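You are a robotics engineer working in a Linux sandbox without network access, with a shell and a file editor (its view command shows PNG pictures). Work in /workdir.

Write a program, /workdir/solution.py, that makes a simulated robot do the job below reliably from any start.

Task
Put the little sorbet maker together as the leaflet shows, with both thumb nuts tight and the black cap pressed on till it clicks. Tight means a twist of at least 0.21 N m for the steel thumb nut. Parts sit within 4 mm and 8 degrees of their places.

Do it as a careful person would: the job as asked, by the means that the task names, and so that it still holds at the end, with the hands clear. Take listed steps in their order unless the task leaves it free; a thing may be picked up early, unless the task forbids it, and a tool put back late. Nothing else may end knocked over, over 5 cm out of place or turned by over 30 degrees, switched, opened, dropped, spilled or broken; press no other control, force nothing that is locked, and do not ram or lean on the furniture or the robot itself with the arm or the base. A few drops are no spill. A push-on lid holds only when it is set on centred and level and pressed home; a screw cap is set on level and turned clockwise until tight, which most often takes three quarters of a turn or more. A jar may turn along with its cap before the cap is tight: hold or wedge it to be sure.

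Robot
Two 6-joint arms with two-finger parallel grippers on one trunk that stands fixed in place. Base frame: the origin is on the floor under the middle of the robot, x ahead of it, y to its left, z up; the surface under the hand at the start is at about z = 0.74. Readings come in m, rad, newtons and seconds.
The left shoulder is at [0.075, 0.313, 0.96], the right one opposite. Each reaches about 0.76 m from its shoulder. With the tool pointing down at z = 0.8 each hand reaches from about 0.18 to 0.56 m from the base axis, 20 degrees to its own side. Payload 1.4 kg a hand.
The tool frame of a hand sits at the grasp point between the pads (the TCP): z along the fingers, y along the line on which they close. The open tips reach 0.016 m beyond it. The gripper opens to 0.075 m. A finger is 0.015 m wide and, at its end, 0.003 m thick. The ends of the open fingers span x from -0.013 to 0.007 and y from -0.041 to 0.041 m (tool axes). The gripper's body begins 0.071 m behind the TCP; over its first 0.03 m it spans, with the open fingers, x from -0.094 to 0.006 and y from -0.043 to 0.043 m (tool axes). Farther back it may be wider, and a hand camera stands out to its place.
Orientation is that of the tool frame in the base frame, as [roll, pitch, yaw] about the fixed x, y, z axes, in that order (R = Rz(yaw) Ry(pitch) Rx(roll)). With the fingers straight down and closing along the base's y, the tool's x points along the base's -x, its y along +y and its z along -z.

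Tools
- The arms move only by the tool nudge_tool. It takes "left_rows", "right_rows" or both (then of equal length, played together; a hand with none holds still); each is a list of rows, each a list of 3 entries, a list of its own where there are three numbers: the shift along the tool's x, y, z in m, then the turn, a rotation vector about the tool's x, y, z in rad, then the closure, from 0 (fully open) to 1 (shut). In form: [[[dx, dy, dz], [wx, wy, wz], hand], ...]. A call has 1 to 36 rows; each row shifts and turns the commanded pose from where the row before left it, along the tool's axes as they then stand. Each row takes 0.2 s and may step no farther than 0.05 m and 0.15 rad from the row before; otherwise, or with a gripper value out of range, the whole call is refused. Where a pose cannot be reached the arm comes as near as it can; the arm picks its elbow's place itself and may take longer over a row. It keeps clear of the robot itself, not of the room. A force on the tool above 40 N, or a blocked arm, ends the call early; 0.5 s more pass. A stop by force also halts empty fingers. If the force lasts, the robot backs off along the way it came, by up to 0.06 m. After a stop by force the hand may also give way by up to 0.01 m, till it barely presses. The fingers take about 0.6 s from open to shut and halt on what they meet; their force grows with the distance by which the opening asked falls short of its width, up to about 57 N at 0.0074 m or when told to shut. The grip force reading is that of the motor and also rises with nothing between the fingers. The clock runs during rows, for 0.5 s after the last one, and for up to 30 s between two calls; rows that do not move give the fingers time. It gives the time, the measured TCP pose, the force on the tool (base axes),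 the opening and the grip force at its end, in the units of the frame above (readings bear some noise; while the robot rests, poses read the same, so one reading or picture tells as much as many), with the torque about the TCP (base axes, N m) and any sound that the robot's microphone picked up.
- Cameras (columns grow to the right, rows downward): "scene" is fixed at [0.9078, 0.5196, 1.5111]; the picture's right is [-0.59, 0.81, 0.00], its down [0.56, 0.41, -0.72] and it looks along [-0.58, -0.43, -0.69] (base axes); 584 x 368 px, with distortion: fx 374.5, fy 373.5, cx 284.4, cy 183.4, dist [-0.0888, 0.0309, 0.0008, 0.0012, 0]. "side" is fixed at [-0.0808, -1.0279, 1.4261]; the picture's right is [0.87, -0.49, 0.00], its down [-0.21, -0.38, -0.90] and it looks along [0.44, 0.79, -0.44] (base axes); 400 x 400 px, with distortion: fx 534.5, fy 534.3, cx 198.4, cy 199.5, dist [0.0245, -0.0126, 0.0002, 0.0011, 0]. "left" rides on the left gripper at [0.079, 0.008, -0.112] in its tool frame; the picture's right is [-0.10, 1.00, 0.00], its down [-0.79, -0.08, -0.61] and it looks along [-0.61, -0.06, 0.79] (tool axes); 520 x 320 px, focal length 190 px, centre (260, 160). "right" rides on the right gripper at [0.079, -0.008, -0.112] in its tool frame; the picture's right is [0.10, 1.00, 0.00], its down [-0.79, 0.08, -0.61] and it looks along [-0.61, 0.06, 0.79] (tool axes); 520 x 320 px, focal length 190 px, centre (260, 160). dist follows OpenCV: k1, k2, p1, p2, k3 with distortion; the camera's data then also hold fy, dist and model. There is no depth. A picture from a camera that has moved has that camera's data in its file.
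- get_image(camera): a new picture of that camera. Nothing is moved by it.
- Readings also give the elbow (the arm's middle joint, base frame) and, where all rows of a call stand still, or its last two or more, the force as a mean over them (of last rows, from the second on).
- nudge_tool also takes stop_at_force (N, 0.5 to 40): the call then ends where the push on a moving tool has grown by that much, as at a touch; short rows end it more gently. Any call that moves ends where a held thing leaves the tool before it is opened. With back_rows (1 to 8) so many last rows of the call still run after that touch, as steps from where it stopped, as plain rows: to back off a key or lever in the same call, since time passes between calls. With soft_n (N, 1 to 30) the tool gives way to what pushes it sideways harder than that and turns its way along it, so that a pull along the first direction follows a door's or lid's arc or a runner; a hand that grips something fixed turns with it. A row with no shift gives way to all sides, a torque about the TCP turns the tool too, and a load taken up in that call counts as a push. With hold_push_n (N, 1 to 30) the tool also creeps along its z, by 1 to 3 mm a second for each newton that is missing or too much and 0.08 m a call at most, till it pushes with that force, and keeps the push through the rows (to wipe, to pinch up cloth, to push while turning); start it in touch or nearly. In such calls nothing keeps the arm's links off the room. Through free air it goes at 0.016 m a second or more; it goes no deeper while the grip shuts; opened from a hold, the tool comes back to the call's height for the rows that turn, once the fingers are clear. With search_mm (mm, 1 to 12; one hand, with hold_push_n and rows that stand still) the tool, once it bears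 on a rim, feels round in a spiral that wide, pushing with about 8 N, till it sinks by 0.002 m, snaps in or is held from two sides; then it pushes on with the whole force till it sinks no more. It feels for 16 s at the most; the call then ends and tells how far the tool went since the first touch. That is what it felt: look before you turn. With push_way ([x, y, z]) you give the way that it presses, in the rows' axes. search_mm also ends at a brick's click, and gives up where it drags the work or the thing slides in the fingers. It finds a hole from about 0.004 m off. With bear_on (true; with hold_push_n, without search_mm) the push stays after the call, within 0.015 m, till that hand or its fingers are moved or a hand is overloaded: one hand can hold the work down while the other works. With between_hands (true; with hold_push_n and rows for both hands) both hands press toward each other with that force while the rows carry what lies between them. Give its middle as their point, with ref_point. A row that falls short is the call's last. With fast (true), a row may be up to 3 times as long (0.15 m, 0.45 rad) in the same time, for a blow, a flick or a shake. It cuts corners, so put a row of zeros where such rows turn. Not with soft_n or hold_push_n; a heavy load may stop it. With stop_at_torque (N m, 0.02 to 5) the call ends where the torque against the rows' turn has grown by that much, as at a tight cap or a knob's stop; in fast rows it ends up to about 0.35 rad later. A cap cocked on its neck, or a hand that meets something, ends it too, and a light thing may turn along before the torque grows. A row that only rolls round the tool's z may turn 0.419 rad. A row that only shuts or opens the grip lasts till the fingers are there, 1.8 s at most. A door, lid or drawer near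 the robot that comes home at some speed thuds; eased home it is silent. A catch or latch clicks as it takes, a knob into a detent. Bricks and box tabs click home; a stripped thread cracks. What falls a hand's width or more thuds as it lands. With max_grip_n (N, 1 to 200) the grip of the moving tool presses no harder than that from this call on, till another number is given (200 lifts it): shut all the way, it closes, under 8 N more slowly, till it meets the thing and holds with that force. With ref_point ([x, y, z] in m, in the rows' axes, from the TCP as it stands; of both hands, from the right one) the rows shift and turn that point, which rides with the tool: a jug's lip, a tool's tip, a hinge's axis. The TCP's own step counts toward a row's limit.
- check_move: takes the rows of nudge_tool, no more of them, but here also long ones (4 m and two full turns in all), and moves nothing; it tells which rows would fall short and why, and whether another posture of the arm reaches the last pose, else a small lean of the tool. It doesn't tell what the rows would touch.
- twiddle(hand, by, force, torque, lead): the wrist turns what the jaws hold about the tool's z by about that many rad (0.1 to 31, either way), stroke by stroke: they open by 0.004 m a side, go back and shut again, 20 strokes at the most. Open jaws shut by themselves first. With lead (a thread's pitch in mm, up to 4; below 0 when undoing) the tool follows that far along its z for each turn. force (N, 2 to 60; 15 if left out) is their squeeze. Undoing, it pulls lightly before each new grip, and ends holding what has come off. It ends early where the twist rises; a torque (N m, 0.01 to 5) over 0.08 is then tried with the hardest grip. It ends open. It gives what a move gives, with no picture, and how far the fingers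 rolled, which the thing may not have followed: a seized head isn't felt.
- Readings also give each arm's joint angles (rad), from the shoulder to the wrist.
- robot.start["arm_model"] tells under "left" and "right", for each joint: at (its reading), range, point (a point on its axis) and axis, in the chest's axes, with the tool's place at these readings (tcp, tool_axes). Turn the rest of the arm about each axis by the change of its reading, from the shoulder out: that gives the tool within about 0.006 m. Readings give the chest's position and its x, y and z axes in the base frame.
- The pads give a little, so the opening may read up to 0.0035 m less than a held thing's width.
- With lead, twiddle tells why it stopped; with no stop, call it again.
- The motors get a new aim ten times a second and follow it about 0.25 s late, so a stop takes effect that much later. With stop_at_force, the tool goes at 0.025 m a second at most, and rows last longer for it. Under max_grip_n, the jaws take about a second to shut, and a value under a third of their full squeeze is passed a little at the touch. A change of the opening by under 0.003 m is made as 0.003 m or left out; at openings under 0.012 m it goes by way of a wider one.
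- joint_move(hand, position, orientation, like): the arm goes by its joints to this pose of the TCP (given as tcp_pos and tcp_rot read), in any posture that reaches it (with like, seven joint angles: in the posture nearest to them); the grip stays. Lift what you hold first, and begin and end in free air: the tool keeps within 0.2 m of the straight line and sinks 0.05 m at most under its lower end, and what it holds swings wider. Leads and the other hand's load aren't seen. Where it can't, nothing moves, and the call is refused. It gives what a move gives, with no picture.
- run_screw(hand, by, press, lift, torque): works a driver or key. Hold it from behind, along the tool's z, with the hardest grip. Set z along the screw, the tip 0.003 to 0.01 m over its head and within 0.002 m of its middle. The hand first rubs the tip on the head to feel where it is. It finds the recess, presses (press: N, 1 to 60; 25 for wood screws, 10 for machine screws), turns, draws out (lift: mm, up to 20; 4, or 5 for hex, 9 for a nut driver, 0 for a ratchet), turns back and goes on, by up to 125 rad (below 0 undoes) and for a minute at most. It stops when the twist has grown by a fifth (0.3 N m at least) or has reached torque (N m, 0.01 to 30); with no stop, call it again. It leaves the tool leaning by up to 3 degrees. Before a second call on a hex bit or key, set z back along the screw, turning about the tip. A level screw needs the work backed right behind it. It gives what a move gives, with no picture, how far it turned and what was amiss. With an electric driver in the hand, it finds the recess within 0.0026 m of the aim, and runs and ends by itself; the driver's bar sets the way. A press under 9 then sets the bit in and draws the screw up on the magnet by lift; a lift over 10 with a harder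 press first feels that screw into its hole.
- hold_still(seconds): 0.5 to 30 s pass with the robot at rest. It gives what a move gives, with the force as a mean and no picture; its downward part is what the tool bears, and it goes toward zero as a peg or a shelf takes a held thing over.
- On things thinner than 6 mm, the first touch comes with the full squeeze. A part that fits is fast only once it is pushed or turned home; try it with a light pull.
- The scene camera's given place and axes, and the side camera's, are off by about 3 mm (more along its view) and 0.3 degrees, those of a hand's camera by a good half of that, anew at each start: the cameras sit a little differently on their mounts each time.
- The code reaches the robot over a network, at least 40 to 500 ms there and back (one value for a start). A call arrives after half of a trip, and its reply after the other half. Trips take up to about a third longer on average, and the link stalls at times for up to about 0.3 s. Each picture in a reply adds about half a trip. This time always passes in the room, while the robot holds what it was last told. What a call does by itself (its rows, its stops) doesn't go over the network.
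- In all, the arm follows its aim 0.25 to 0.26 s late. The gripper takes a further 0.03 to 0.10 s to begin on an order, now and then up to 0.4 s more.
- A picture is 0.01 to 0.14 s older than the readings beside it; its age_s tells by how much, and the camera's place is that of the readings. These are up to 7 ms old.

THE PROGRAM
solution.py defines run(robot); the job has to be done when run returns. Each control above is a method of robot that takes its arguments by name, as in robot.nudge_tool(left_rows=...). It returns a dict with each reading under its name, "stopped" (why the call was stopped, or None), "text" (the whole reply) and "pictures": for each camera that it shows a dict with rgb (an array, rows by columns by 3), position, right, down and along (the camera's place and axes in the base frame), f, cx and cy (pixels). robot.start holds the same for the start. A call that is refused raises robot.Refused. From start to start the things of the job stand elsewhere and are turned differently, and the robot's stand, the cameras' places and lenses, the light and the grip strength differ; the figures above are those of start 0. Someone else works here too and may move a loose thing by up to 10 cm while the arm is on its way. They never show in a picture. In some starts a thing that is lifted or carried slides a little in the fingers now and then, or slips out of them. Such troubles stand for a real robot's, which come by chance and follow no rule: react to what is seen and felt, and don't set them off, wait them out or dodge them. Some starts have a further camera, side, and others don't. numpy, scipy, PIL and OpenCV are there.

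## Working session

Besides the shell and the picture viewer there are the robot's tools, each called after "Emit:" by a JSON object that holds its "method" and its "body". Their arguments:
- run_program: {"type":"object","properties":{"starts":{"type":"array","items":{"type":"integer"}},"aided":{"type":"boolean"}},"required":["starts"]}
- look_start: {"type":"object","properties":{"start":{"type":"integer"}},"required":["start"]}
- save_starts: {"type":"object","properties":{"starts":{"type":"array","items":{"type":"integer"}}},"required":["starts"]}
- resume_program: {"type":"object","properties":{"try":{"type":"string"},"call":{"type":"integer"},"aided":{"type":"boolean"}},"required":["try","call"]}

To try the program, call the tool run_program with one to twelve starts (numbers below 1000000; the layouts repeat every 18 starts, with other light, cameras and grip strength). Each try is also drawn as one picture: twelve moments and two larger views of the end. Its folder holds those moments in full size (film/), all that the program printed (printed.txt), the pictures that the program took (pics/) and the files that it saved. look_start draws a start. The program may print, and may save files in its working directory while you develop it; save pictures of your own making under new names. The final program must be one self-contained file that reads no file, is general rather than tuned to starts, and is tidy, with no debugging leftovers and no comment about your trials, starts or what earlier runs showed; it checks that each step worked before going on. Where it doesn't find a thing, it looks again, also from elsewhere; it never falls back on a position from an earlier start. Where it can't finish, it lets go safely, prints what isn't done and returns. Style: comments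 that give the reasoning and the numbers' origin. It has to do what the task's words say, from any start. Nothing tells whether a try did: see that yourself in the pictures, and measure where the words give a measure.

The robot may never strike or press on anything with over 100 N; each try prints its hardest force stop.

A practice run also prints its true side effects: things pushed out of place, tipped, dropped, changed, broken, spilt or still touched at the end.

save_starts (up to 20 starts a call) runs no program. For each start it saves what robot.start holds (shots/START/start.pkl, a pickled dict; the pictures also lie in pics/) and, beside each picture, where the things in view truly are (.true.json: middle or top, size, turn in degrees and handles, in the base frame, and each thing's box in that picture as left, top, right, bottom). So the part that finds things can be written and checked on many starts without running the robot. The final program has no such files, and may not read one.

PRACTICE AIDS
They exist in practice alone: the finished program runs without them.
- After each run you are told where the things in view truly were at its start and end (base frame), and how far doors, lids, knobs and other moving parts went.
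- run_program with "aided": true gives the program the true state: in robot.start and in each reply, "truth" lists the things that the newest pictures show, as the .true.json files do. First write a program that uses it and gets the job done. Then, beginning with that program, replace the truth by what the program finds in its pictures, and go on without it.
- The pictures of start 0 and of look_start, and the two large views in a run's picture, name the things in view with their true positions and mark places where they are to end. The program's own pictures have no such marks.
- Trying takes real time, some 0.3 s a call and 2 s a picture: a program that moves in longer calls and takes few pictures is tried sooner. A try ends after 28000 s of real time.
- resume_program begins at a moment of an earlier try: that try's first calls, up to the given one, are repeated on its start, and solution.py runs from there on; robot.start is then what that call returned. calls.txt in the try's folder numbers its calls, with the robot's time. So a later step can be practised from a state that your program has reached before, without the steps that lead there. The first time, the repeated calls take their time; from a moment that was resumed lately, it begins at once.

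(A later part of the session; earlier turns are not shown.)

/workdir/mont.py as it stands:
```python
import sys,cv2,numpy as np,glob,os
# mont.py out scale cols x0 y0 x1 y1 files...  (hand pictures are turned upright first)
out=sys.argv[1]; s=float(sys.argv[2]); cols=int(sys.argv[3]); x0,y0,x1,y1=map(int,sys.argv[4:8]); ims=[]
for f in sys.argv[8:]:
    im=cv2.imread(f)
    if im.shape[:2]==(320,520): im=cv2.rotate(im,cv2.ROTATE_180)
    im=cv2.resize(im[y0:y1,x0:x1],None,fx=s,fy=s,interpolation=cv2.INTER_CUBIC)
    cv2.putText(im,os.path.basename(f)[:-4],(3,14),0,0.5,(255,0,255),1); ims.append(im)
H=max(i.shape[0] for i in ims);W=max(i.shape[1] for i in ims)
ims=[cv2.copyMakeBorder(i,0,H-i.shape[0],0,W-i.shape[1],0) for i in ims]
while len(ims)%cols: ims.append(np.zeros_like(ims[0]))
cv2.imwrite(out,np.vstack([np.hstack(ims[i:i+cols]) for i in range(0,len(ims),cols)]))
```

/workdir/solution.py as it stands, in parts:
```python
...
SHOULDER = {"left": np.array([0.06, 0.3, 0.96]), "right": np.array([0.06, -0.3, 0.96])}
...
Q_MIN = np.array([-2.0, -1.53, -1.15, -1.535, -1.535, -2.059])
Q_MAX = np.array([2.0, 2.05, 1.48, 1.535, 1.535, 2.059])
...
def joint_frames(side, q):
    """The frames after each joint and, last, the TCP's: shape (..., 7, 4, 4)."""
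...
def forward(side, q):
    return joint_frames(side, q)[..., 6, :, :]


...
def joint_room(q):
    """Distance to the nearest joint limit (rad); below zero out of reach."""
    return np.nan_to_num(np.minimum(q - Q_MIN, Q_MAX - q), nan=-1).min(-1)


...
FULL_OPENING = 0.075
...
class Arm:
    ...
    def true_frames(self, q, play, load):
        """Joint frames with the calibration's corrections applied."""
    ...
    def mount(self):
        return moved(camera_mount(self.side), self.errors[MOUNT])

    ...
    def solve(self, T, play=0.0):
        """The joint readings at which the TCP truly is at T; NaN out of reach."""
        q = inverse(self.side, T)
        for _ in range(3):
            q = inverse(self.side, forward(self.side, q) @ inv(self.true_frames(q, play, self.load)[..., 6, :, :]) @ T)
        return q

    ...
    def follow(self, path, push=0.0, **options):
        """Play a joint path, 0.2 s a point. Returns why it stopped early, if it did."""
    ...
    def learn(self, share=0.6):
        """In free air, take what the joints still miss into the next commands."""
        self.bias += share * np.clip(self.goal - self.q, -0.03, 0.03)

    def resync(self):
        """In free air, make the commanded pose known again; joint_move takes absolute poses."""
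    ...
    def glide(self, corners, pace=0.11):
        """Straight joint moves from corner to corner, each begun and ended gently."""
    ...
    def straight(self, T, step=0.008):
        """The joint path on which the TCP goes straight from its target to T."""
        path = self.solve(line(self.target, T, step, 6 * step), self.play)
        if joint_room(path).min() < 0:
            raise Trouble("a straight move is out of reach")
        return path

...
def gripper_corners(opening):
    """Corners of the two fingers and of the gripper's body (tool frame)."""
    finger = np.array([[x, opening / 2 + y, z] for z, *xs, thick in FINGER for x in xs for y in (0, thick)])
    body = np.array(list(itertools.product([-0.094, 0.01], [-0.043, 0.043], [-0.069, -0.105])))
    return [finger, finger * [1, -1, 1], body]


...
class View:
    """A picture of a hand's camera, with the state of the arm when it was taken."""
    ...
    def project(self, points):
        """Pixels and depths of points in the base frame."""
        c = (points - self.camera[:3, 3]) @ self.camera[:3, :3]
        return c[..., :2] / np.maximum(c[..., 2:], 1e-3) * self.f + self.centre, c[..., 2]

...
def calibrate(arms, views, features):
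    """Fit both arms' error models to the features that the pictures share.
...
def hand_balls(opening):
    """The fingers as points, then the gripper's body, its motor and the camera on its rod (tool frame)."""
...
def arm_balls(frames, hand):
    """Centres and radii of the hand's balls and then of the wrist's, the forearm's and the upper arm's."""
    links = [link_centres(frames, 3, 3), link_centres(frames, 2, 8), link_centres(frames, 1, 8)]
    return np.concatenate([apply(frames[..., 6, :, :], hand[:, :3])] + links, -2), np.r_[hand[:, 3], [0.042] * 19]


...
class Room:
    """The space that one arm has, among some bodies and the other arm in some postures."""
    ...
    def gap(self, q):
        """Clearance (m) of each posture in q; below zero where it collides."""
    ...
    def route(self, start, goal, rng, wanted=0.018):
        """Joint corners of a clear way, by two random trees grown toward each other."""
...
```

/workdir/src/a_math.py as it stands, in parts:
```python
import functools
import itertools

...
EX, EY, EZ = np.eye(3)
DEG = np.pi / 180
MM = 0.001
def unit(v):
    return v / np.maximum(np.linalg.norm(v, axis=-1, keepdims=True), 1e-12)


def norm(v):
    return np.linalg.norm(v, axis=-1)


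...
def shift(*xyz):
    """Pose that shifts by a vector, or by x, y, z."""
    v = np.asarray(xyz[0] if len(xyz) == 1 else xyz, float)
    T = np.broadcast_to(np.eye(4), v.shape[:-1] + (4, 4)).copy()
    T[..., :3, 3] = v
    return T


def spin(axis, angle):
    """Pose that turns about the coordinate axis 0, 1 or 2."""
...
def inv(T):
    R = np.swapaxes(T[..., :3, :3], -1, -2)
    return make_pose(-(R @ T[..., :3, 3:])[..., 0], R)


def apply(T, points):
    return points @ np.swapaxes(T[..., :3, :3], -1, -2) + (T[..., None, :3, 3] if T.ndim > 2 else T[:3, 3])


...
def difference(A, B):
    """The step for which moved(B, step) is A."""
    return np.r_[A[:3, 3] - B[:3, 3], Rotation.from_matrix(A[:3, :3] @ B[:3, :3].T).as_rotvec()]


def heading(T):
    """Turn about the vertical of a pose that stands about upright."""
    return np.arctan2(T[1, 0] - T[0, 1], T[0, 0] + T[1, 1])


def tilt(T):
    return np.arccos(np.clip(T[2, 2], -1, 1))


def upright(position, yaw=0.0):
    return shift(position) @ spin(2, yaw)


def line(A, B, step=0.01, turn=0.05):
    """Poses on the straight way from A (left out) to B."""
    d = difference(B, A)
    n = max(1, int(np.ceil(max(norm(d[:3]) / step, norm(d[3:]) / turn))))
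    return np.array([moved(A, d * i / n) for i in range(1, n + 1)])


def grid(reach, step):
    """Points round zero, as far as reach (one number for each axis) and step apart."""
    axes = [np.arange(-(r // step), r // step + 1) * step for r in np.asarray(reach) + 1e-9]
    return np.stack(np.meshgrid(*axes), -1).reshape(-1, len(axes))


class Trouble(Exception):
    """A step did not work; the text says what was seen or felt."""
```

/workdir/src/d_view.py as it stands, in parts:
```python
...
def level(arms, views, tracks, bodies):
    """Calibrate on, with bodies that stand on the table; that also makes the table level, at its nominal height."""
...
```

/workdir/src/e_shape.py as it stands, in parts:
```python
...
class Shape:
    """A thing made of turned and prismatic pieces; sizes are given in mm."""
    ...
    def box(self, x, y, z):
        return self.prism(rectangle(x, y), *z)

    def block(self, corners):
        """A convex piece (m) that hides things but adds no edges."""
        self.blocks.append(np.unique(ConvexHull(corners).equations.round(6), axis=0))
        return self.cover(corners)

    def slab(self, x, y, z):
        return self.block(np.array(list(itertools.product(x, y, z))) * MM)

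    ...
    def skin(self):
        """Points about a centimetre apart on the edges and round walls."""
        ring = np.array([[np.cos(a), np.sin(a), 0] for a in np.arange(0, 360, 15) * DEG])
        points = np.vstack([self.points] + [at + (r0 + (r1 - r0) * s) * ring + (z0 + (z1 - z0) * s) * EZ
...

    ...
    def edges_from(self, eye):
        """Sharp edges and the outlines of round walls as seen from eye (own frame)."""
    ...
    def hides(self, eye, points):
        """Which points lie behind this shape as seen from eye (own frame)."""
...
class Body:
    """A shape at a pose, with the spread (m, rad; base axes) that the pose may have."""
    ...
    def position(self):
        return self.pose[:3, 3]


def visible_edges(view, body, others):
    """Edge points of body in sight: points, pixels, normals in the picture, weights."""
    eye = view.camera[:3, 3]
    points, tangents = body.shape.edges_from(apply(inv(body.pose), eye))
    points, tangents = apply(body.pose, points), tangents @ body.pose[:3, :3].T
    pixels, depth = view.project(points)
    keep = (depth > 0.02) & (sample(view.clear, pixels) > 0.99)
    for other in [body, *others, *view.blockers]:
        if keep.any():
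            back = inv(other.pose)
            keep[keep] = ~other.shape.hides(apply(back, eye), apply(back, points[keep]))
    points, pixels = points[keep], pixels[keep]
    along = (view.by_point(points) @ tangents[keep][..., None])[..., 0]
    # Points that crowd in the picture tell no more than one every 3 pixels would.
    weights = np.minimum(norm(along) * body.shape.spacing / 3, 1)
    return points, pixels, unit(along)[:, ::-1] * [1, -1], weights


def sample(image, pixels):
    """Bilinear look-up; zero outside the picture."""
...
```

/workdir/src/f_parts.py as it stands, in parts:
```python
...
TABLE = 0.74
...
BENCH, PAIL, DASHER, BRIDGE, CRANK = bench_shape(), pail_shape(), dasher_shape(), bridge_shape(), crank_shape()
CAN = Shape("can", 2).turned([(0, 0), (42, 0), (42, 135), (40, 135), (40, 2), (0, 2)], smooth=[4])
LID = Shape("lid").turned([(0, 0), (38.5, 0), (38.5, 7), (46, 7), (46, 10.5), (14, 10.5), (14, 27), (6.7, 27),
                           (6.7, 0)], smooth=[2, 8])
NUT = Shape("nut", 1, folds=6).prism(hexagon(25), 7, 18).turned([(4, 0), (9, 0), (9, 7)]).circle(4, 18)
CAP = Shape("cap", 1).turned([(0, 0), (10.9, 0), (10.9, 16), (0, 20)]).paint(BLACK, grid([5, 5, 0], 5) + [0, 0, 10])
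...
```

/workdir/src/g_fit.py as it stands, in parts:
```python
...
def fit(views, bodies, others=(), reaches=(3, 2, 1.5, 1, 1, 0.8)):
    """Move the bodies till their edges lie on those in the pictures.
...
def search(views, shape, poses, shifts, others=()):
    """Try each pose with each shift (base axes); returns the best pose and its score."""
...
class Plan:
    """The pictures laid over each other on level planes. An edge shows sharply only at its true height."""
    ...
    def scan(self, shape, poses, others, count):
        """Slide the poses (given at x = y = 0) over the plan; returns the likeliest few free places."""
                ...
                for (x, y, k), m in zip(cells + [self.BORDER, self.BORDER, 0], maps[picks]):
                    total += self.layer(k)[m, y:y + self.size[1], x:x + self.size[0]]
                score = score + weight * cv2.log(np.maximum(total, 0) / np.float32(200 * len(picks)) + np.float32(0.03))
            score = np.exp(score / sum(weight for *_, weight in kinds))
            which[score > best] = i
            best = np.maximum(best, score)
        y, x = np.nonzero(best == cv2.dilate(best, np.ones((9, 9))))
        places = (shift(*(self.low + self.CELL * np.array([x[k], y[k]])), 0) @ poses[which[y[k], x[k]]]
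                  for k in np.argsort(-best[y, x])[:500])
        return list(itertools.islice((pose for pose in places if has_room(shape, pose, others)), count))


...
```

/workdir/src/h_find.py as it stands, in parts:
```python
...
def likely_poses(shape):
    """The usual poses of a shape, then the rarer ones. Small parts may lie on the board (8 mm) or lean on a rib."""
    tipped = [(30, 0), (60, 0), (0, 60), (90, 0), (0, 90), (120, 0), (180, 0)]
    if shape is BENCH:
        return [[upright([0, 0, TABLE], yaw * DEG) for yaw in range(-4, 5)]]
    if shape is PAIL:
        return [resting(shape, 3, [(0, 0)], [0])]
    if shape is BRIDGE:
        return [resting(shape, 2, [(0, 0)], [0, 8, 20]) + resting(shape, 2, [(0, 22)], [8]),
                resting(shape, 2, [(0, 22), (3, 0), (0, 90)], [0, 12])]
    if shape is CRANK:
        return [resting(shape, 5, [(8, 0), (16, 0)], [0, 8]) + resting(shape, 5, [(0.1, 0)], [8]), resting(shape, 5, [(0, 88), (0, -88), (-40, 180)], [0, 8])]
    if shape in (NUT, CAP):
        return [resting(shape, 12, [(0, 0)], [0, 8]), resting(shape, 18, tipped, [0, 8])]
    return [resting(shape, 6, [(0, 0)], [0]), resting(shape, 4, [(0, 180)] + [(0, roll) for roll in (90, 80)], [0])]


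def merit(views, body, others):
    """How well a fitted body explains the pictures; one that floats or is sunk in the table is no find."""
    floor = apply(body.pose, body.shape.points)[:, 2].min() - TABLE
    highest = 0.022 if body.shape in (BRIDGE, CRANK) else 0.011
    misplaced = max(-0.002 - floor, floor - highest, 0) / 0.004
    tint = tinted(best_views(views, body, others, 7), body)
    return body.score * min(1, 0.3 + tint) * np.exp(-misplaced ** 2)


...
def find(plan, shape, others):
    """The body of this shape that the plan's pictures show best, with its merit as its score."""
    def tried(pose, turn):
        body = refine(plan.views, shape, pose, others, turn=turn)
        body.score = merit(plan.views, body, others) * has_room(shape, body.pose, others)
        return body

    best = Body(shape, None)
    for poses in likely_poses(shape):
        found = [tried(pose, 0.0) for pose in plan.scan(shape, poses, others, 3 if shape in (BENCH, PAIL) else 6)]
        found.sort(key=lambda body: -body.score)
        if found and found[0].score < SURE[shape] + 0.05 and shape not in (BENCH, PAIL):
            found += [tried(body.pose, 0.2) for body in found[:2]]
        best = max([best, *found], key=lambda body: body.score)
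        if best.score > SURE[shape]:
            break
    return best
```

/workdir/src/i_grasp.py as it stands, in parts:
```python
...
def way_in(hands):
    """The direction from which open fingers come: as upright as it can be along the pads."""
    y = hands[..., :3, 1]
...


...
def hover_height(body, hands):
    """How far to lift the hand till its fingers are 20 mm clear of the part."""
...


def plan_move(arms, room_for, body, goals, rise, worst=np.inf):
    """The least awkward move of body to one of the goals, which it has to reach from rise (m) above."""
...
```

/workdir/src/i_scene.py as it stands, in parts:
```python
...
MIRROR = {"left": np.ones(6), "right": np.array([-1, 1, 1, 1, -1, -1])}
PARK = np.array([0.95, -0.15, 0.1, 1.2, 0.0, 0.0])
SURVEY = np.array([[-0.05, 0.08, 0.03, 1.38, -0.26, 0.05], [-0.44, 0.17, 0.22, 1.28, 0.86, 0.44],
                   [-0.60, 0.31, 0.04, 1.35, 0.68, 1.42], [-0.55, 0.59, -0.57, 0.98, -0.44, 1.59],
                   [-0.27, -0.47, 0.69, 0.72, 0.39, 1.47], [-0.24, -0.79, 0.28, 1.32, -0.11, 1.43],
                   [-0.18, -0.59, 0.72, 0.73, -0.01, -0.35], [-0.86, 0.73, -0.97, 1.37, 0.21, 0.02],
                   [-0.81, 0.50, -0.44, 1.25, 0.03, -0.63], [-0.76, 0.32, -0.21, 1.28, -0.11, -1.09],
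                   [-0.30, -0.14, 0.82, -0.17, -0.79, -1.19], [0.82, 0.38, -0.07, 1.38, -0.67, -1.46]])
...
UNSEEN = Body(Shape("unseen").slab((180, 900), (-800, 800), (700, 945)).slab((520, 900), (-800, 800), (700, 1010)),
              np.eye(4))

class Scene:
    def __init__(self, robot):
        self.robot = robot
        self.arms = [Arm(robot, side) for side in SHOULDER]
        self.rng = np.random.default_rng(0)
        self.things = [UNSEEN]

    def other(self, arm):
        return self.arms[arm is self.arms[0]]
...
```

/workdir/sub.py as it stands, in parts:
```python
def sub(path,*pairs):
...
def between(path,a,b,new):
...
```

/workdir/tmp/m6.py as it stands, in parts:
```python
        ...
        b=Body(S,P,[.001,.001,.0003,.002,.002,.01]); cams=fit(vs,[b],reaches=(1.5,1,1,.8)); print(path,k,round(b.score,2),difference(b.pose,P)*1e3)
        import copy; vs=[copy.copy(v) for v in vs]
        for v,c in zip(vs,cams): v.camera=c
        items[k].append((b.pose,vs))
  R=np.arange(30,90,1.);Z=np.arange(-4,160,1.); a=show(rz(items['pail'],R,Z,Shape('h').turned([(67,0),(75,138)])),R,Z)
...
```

```bash
cd /workdir; head -5 runs/013_start17/calls.txt | cut -c1-200; tail -2 runs/013_start17/calls.txt | cut -c1-200; python3 - <<'E'
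import pickle
st,log=pickle.load(open('runs/013_start17/log.pkl','rb')); print(len(log)); print(log[0][2]['text']); print({k:v for k,v in log[0][2].items() if k not in('text',)}.keys())
E
python3 mont.py tmp/a.png 3 2 100 0 420 200 runs/002_start0/pics/00[79]_left.png runs/002_start0/pics/01[13]_left.png
```

```text
1 4.8 s nudge_tool
2 8.1 s nudge_tool
3 12.1 s nudge_tool
4 12.5 s get_image
5 17.5 s nudge_tool
51 137.4 s get_image
52 142.8 s nudge_tool
52
t: 4.8
left_tcp_pos: [0.2205, 0.5299, 1.0557]
left_tcp_rot: [3.131, 0.42, -2.19]
left_ft_force: [1.8, 1.2, 2.0]
left_ft_torque: [-0.03, 0.03, 0.03]
left_opening: 0.0749
left_grasp_force: 0.1
left_joint angles: [-0.955, -0.15, 0.0, 1.672, 1.199, 1.58, -0.003]
left_elbow: [0.049, 0.284, 1.2211]
right_tcp_pos: [0.2894, -0.4253, 1.0103]
right_tcp_rot: [-3.129, 0.002, 3.138]
right_ft_force: [-0.4, 0.0, -0.5]
right_ft_torque: [-0.03, 0.0, 0.01]
right_opening: 0.0749
right_grasp_force: 0.1
right_joint angles: [-0.424, 0.108, 0.0, 1.59, 1.436, 1.581, -0.421]
right_elbow: [0.104, -0.3201, 1.2219]
left joints allow a turn about the tool's z of: [2.094, -2.094]
chest position: [-0.0001, -0.0001, 0.9601]
chest axes: [[1.0, 0.0, 0.0], [0.0, 1.0, 0.0], [0.0, 0.0, 1.0]]
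dict_keys(['stopped', 't', 'left_tcp_pos', 'left_tcp_rot', 'left_ft_force', 'left_ft_torque', 'left_opening', 'left_grasp_force', 'left_joint angles', 'left_elbow', 'right_tcp_pos', 'right_tcp_rot', 'right_ft_force', 'right_ft_torque', 'right_opening', 'right_grasp_force', 'right_joint angles', 'right_elbow', "left joints allow a turn about the tool's z of", 'chest position', 'chest axes', 'truth', 'pictures'])
```

View /workdir/tmp/a.png

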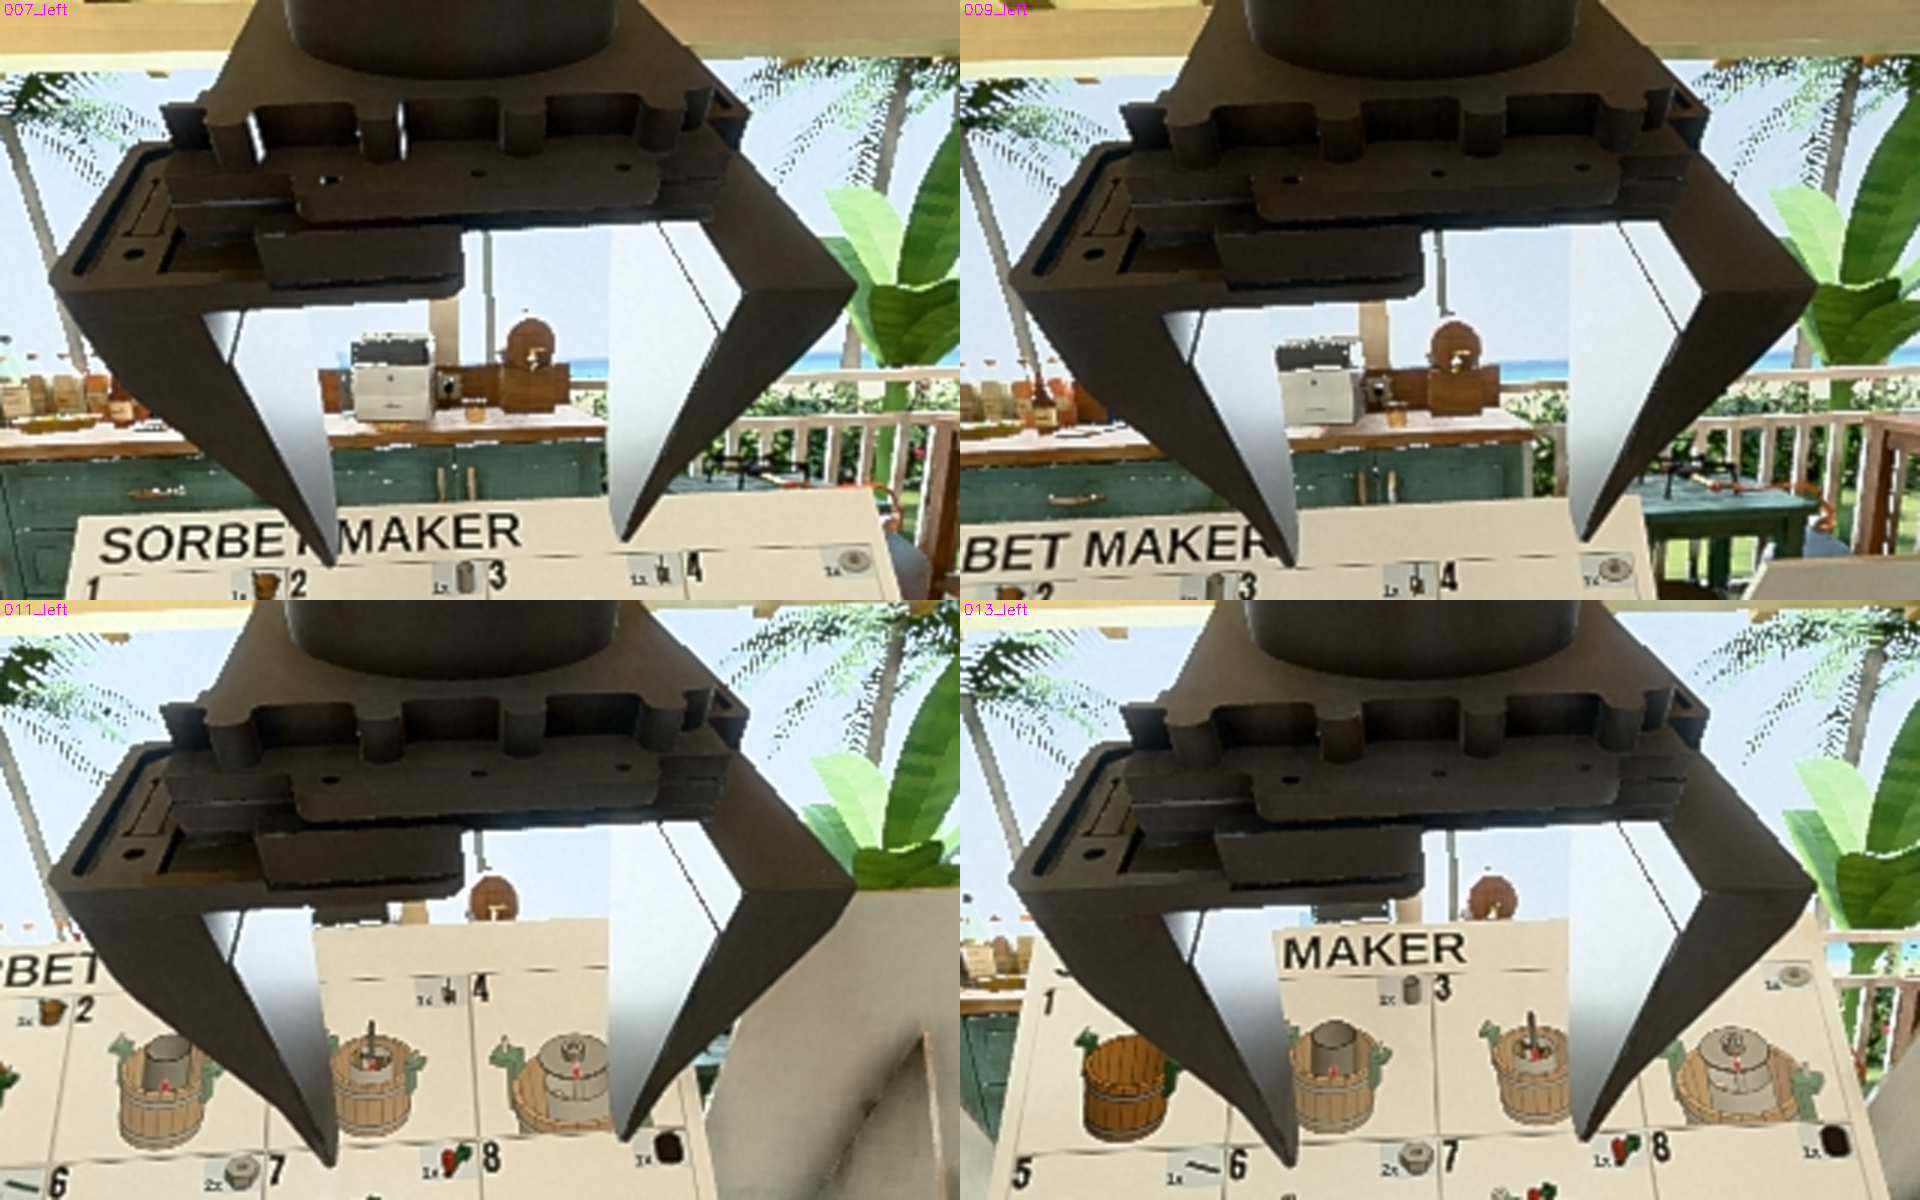

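```bash
cd /workdir; mv src/i_scene.py src/j_scene.py; python3 - <<'E'
from sub import *
between('src/e_shape.py','def visible_edges(','    along = (view.by_point','''def in_sight(view, points, bodies):
    """Which points are in the picture and hidden neither by bodies nor by a hand."""
    pixels, depth = view.project(points)
    keep = (depth > 0.02) & (sample(view.clear, pixels) > 0.99)
    for body in [*bodies, *view.blockers]:
        if keep.any():
            back = inv(body.pose)
            keep[keep] = ~body.shape.hides(apply(back, view.camera[:3, 3]), apply(back, points[keep]))
    return keep


def visible_edges(view, body, others):
    """Edge points of body in sight: points, pixels, normals in the picture, weights."""
    points, tangents = body.shape.edges_from(apply(inv(body.pose), view.camera[:3, 3]))
    points, tangents = apply(body.pose, points), tangents @ body.pose[:3, :3].T
    keep = in_sight(view, points, [body, *others])
    points, pixels = points[keep], view.project(points[keep])[0]
''')
sub('src/a_math.py',("import functools\n","import copy\nimport functools\n"))
between('src/j_scene.py','class Scene:',None,'''# The part of the table on which things may lie (x, y).
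AREA = np.array([0.18, -0.6]), np.array([0.68, 0.6])
# A part that seems to lean by less than this (degrees) stands upright; small parts' fits are the least sure.
LEAST_LEAN = {PAIL: 5, CAN: 5, DASHER: 5, LID: 5, BRIDGE: 2, NUT: 8, CAP: 10}


def arm_as_body(arm):
    """What an arm hides from the other hand's camera."""
    frames, cube = arm.true_frames(arm.q, arm.play, arm.load), grid([1, 1, 1], 1)
    shape = Shape("arm").slab((-82, -6), (-36, 36), (-210, -105)).slab((-6, 108), (-24, 24), (-146, -96))
    for corners in gripper_corners(arm.opening):
        shape.block((corners[:, None] + 1.5 * MM * cube).reshape(-1, 3))
    for joint in (2, 3):
        shape.block((apply(inv(frames[6]), frames[joint:joint + 2, :3, 3])[:, None] + 0.035 * cube).reshape(-1, 3))
    return Body(shape, frames[6])


def set_upright(body):
    if tilt(body.pose) < LEAST_LEAN.get(body.shape, 0) * DEG:
        middle = shift(body.shape.middle)
        body.pose = upright((body.pose @ middle)[:3, 3], heading(body.pose)) @ inv(middle)


class Scene:
    def __init__(self, robot):
        self.robot = robot
        self.arms = [Arm(robot, side) for side in SHOULDER]
        self.rng = np.random.default_rng(0)
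        self.things = [UNSEEN]
        self.last_view = {}

    def other(self, arm):
        return self.arms[arm is self.arms[0]]

    def but(self, *bodies):
        for arm in self.arms:
            if arm.held:
                arm.held.pose = arm.pose @ arm.grip
        return [body for body in self.things if body not in bodies]

    def room(self, arm, opening=None, without=(), postures=()):
        """The space for arm with the fingers at opening; the other arm may also take these postures."""
        other = self.other(arm)
        centres, radii = arm_balls(joint_frames(other.side, np.array([other.q, *postures])), hand_balls(other.opening))
        big = radii > 0.01
        return Room(arm, self.but(arm.held, *without), arm.opening if opening is None else opening,
                    apply(arm.grip, arm.held.shape.skin()) if arm.held else None,
                    (centres[:, big].reshape(-1, 3), np.tile(radii[big], len(centres))))

    def travel(self, arm, q):
        """Go to a posture by a clear way."""
        if not joint_room(q) > 0:
            raise Trouble(f"the {arm.side} arm cannot reach where it has to go")
        for attempt in range(3):
            stopped = arm.glide(self.room(arm).route(arm.goal, q, self.rng))
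            if not stopped and np.abs(arm.goal - arm.q).max() < 0.06:
                arm.learn(0.4)
                return
            print('TRAVEL', stopped, arm.goal - arm.q, arm.reply['text'][:300])
            arm.aim, arm.goal = forward(arm.side, arm.q), arm.q.copy()
            arm.resync()
        raise Trouble(f"the {arm.side} arm did not get where it was sent ({stopped})")

    def park(self, arm):
        if np.abs(arm.goal - PARK * MIRROR[arm.side]).max() > 0.01:
            self.travel(arm, PARK * MIRROR[arm.side])

    def look(self, arm):
        view = self.last_view[arm] = View(arm, self.robot.get_image(camera=arm.side)["pictures"][arm.side])
        view.blockers = [arm_as_body(self.other(arm))]
        arm.q = view.q      # the camera's reading is the less noisy one
        return view

    def lookouts(self, arm, centre, room, far=0.36, count=80):
        """Views that the arm's camera could have of centre, from postures drawn at random."""
        q = self.rng.uniform(np.maximum(Q_MIN + 0.12, -1.5), np.minimum(Q_MAX - 0.12, 1.5), (60000, 6))
        x, y, z = apply(inv(forward(arm.side, q) @ arm.mount()), centre[None])[:, 0].T
        # The gripper covers the picture's lower middle.
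        q = q[(z > 0.13) & (z < far) & (np.abs(x) < 0.6 * z) & (y < -0.1 * z) & (y > -0.6 * z)][:500]
        views = []
        for posture in q[room.gap(q) > 0.02][:count] if len(q) else ():
            view = copy.copy(self.last_view[arm])
            view.q, view.blockers = posture, [arm_as_body(self.other(arm))]
            view.place(np.zeros(6))
            views.append(view)
        return views

    def look_over(self, low, high, count, views=()):
        """Take count more pictures of a part of the table, each of what the others have shown least."""
        middle = np.r_[(low + high) / 2, TABLE + 0.012]
        cells = middle + grid(np.r_[(high - low) / 2, 0], max(0.02, (high - low).max() / 30))

        def shown(view):
            away = view.camera[:3, 3] - cells
            return in_sight(view, cells, self.things) * np.sqrt(np.abs(unit(away)[:, 2])) * np.minimum(0.25 / norm(away), 1) ** 2

        taken, sight = [], 0.15 + sum(shown(view) for view in views) + np.zeros(len(cells))
        options = [view for arm in self.arms for centre in cells[self.rng.choice(len(cells), 3)]
                   for view in self.lookouts(arm, centre, self.room(arm), count=25)]
        gains = [shown(view) for view in options]
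        for _ in range(min(count, len(options))):
            # Pictures from nearly the same place add little.
            fresh = [min([1] + [norm(view.camera[:3, 3] - old.camera[:3, 3]) / 0.12 for old in taken]) for view in options]
            k = np.argmax(np.log1p(gains / sight).sum(1) * fresh)
            sight += gains[k]
            taken.append(options[k])
        new = []
        for arm in self.arms:
            for view in sorted((view for view in taken if view.arm is arm), key=lambda view: view.q[5]):
                self.park(self.other(arm))
                self.travel(arm, view.q)
                new.append(self.look(arm))
        return new

    def survey(self):
        """Calibrate the arms and find the bench and all the parts."""
        for arm in self.arms:
            if arm.pose[2, 3] < 0.99:
                arm.follow(arm.straight(shift(0, 0, 1.0 - arm.pose[2, 3]) @ arm.target))
        for arm in self.arms:
            self.park(arm)
        views = []
        for arm in self.arms:
            for q in SURVEY:
                self.travel(arm, q * MIRROR[arm.side])
                views.append(self.look(arm))
            self.park(arm)
        tracks = calibrate(self.arms, views)
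        plan, found = Plan(views, *AREA), []
        for shape in (BENCH, PAIL, CAN, LID, DASHER):
            found.append(find(plan, shape, found))
        level(self.arms, views, tracks, found)
        self.things = found
        plan = Plan(views, *AREA)
        for shape in (BRIDGE, CRANK, CAP, NUT, NUT):
            self.things.append(find(plan, shape, self.things))
        for body in self.things:
            set_upright(body)
            print(body.shape.name, body.position.round(4), round(heading(body.pose) / DEG), round(tilt(body.pose) / DEG), round(body.score, 2))
''')
sub('src/h_find.py',("        return [[upright([0, 0, TABLE], yaw * DEG) for yaw in range(-4, 5)]]","        return [[upright([0, 0, TABLE], yaw * DEG) for yaw in range(-3, 4)]]"),
("        found = [tried(pose, 0.0) for pose in plan.scan(shape, poses, others, 3 if shape in (BENCH, PAIL) else 6)]",
"        places = plan.scan(BOARD if shape is BENCH else shape, poses, others, 2 if shape is PAIL else 6)\n        found = [tried(pose, 0.0) for pose in places]"),
("    floor = apply(body.pose, body.shape.points)[:, 2].min() - TABLE\n","    floor = apply(body.pose, body.shape.points)[:, 2].min() - TABLE\n    if body.shape in (BENCH, PAIL, CAN, LID, DASHER):\n        floor /= 5      # these are found before the table's height is known well\n"))
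sub('src/f_parts.py',("CAN = Shape(\"can\", 2)","BOARD = Shape(\"board\", 2, folds=1).box((-160, 30), 250, (0, 8))\nCAN = Shape(\"can\", 2)"))
sub('src/g_fit.py',("for k in np.argsort(-best[y, x])[:500])","for k in np.argsort(-best[y, x])[:500])"))
E
cat > src/k_job.py <<'E'


# ----------------------------------------------------------------------------
# The job.
# ----------------------------------------------------------------------------
def fmt(v, k=1e3): return np.round(np.asarray(v) * k, 1).tolist()


class Job(Scene):
    def part(self, shape, k=0):
        return [body for body in self.things if body.shape is shape][k]

    def set_fingers(self, arm, opening, **options):
        arm.closure = float(np.clip(1 - opening / FULL_OPENING, 0, 1))
        arm.follow([arm.goal] * 3, **options)

    def arrive(self, arm, T, up, point=None, tolerance=0.5 * MM, tries=4):
        """Come down on T from up above it, again and again till the readings agree at point (tool frame)."""
        point = np.zeros(3) if point is None else point
        for attempt in range(tries):
            path = arm.solve(line(shift(up) @ T, T, norm(up) / 5.5), arm.play)
            if joint_room(path).min() < 0:
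                raise Trouble("a straight move is out of reach")
            # Joints that the way down hardly moves get a run-up of their own, or friction would leave them anywhere.
            travel = path[-1] - path[0]
            way = np.where(np.abs(travel) > 0.004, np.sign(travel), np.where(arm.way < 0, -1, 1))
            extra = way * np.maximum(0.016 - np.abs(travel), 0)
            path -= np.outer(np.linspace(1, 0, len(path)), extra)
            path[-1] = arm.solve(T, way)
            back = np.linspace(arm.goal, path[0], 2 + int(np.abs(path[0] - arm.goal).max() / 0.04))[1:]
            if arm.follow([*back, path[0], *path[1:-1], (path[-2] + 3 * path[-1]) / 4, path[-1]]):
                raise Trouble("the hand met something on its way down")
            miss = apply(arm.pose, point) - apply(T, point)
            print('   arrive', fmt(miss), fmt(arm.q - arm.goal), fmt(arm.bias))
            if norm(miss * [1, 1, 0.4]) < tolerance:
                break
            arm.learn(0.7)

    def sighted(self, views, body):
        """Fit body anew to close views."""
        others = self.but(body)
        pose, _ = search(views, body.shape, [body.pose], grid([0.008, 0.008, 0], 0.5 * MM), others)
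        lean = 0.003 if tilt(body.pose) < 1e-6 else 0.04
        new = Body(body.shape, pose, [0.003, 0.003, 0.001, lean, lean, 0.08])
        fit(views, [new], others)
        print('  sighted', body.shape.name, fmt(difference(new.pose, body.pose)), round(new.score, 2), round(new.seen))
        body.pose = new.pose
        set_upright(body)

    def pick(self, body, move):
        arm = move.arm
        self.park(self.other(arm))
        arm.closure, arm.opening = 1 - move.opening / FULL_OPENING, max(arm.opening, move.opening)
        T = body.pose @ move.hand
        up, height = way_in(T), hover_height(body, T)
        views = []
        for more in (0.09, 0.05):
            q = arm.solve(shift(up * (height + more)) @ T)
            if joint_room(q) > 0.05 and self.room(arm).gap(q)[0] > 0.01:
                self.travel(arm, q)
                views.append(self.look(arm))
                break
        self.travel(arm, arm.solve(shift(up * height) @ T))
        views.append(self.look(arm))
        self.sighted(views, body)
        T = body.pose @ move.hand
        self.arrive(arm, shift(up * (height - 0.016)) @ T, up * 0.02, tolerance=1.0 * MM, tries=3)
        arm.follow(arm.straight(T, 0.006))
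        print('  at pick', fmt(difference(arm.pose, T)))
        self.set_fingers(arm, 0)
        print('  closed', fmt(difference(arm.pose, T)), arm.opening, arm.reply[arm.side + '_grasp_force'])
        arm.held, arm.grip = body, inv(arm.pose) @ body.pose
        arm.follow(arm.straight(shift(up * 0.036) @ arm.target, 0.006))
        print('  lifted', fmt(difference(arm.pose, arm.target)), arm.opening, fmt(arm.force, 1))

    def bring_observer(self, arm, body, target, postures):
        """Put the other hand's camera where it sees body and target well, from another side than arm's."""
        observer, others = self.other(arm), self.but()
        centre = apply(body.pose, body.shape.middle * [1, 1, 0.3])
        own = unit((arm.pose @ arm.mount())[:3, 3] - centre)

        def worth(view):
            seen = [visible_edges(view, b, [o for o in others if o is not b])[3].sum() for b in (body, target)]
            return seen[0] * np.sqrt(seen[1]) * norm(np.cross(own, unit(view.camera[:3, 3] - centre))) ** 2

        options = self.lookouts(observer, centre, self.room(observer, postures=postures))
        print('  observer options', len(options))
        self.travel(observer, max(options, key=worth).q)
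        return self.look(observer)

    def measure(self, arm, body, targets):
        views = [self.look(arm), self.look(self.other(arm))]
        others = self.but(body, *targets)
        pose, _ = search(views, body.shape, [body.pose], grid([0.006] * 3, 0.75 * MM), others + targets)
        new = [Body(body.shape, pose, [0.003] * 3 + [0.03] * 3)] + [Body(t.shape, t.pose, [0.002, 0.002, 0.001, 0.004, 0.004, 0.02]) for t in targets]
        fit(views, new, others)
        for old, b in zip([body, *targets], new):
            print('  measured', b.shape.name, fmt(difference(b.pose, old.pose)), round(b.score, 2), round(b.seen))
            old.pose = b.pose
        if arm.held:
            arm.grip = inv(arm.pose) @ body.pose
        self.shots.append((views, [Body(b.shape, b.pose) for b in new], others))

    def place(self, body, move, seat, rise, entries):
        """seat: pose in the pail's frame."""
        arm, pail = move.arm, self.part(PAIL)
        seat = seat[np.argmin([norm(difference(pail.pose @ s, move.goal)[3:]) for s in seat])] if body.shape.folds else inv(pail.pose) @ move.goal
        hand = lambda height: pail.pose @ shift(0, 0, height) @ seat @ inv(arm.grip)
        self.travel(arm, arm.solve(hand(rise)))
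        self.bring_observer(arm, body, pail, [arm.solve(hand(h)) for h in (0, rise / 2)])
        self.measure(arm, body, [pail])
        base = arm.grip[:3, 3]
        self.arrive(arm, hand(rise - 0.012), 0.02 * EZ, base, tries=2)
        self.arrive(arm, hand(entries[0] + 0.005), 0.02 * EZ, base)
        self.measure(arm, body, [pail])
        print('  off', fmt(difference(body.pose, pail.pose @ shift(0, 0, entries[0] + 0.005) @ seat)))
        self.arrive(arm, hand(entries[0] + 0.005), 0.02 * EZ, base)
        for height in [e - 0.005 for e in entries] + [0, -0.003, -0.006]:
            arm.follow(arm.straight(hand(height), 0.004))
            print('  down to', fmt(height), fmt(apply(arm.pose, base) - apply(hand(0), base)), fmt(arm.force, 1), arm.reply['stopped'], arm.reply.get('sound'))
        self.measure(arm, body, [pail])
        print('  seated at', fmt(difference(body.pose, pail.pose @ seat)))
        arm.follow(arm.straight(hand(-0.001), 0.004))
        self.set_fingers(arm, move.opening)
        T = arm.target
        arm.held = None
        arm.follow(arm.straight(shift(0, 0, hover_height(body, T)) @ T, 0.008))
        self.measure(arm, body, [pail])
        print('  released at', fmt(difference(body.pose, pail.pose @ seat)))
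        self.park(self.other(arm))
E
cat > rec.py <<'E'


import pickle as _pk, time as _tm, traceback as _tb, os as _os
class Recorder:
    def __init__(s, robot): s._r=robot; s.start=robot.start; s.Refused=robot.Refused; s.log=[]; s.n=0
    def __getattr__(s, name):
        def call(**kw):
            try: r=getattr(s._r,name)(**kw)
            except s.Refused as e: s.log.append((name,kw,('REFUSED',str(e)))); raise
            s.n+=1; s.log.append((name,kw,r)); return r
        return call
    def save(s): _pk.dump((s.start,s.log),open('log.pkl','wb'))
_SH={s.name:s for s in (BENCH,PAIL,CAN,DASHER,LID,BRIDGE,NUT,CRANK,CAP,UNSEEN.shape)}
_CL={c.__name__:c for c in (Arm,Body,View,Move,Shape,Job)}
class _P(_pk.Pickler):
    def persistent_id(s,o):
        if isinstance(o,Recorder): return ('robot',)
        if isinstance(o,Shape) and _SH.get(o.name) is o: return ('shape',o.name)
        if isinstance(o,type) and _CL.get(o.__name__) is o: return ('class',o.__name__)
def _load(path,robot=None):
    class U(_pk.Unpickler):
        def persistent_load(s,p): return robot if p[0]=='robot' else _SH[p[1]] if p[0]=='shape' else _CL[p[1]]
    return U(open(path,'rb')).load()
def checkpoint(job,tag):
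    shots,job.shots=job.shots,[]
    job.calls=job.robot.n; _P(open(f'state_{tag}.pkl','wb')).dump(job); job.shots=shots
    print('== checkpoint',tag,'call',job.robot.n,'real %.0f'%(_tm.time()-_T0))
def restore(robot,path):
    job=_load(path,robot); robot.n=job.calls; return job
def save_shots(job):
    for views,_,_ in job.shots:
        for v in views: v.field=v.tints=v.colour=None
    _P(open('shots.pkl','wb')).dump(job.shots)
_T0=_tm.time()
E
cat > t5.py <<'E'
def run(robot):
    robot=Recorder(robot); J=Job(robot); J.shots=[]
    try:
        J.survey(); checkpoint(J,'survey')
        rnd=spin(2,np.arange(24)*15*DEG); two=spin(2,np.arange(2)*np.pi)
        for S,seat,rise,entries in [(CAN,shift(0,0,.0155)@rnd,.15,[.0145]),(DASHER,shift(0,0,.018)@two,.155,[.1325]),(LID,shift(0,0,.144)@rnd,.09,[.07,.059,.039,.007]),(BRIDGE,shift(0,0,.172)@two,.062,[.042,.031,.025,.011])]:
            b=J.part(S)
            for a in J.arms: J.park(a)
            m=plan_move(J.arms,J.room,b,J.part(PAIL).pose@seat,rise); print(S.name,m.arm.side,m.cost)
            J.pick(b,m); J.place(b,m,seat,rise,entries); checkpoint(J,S.name)
    except Exception: _tb.print_exc(); print(_tb.format_exc())
    finally: robot.save(); save_shots(J)
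E
./build.sh rec.py t5.py; python3 -m pyflakes solution.py 2>&1 | head
```

```text
python3.13: No module named pyflakes
```

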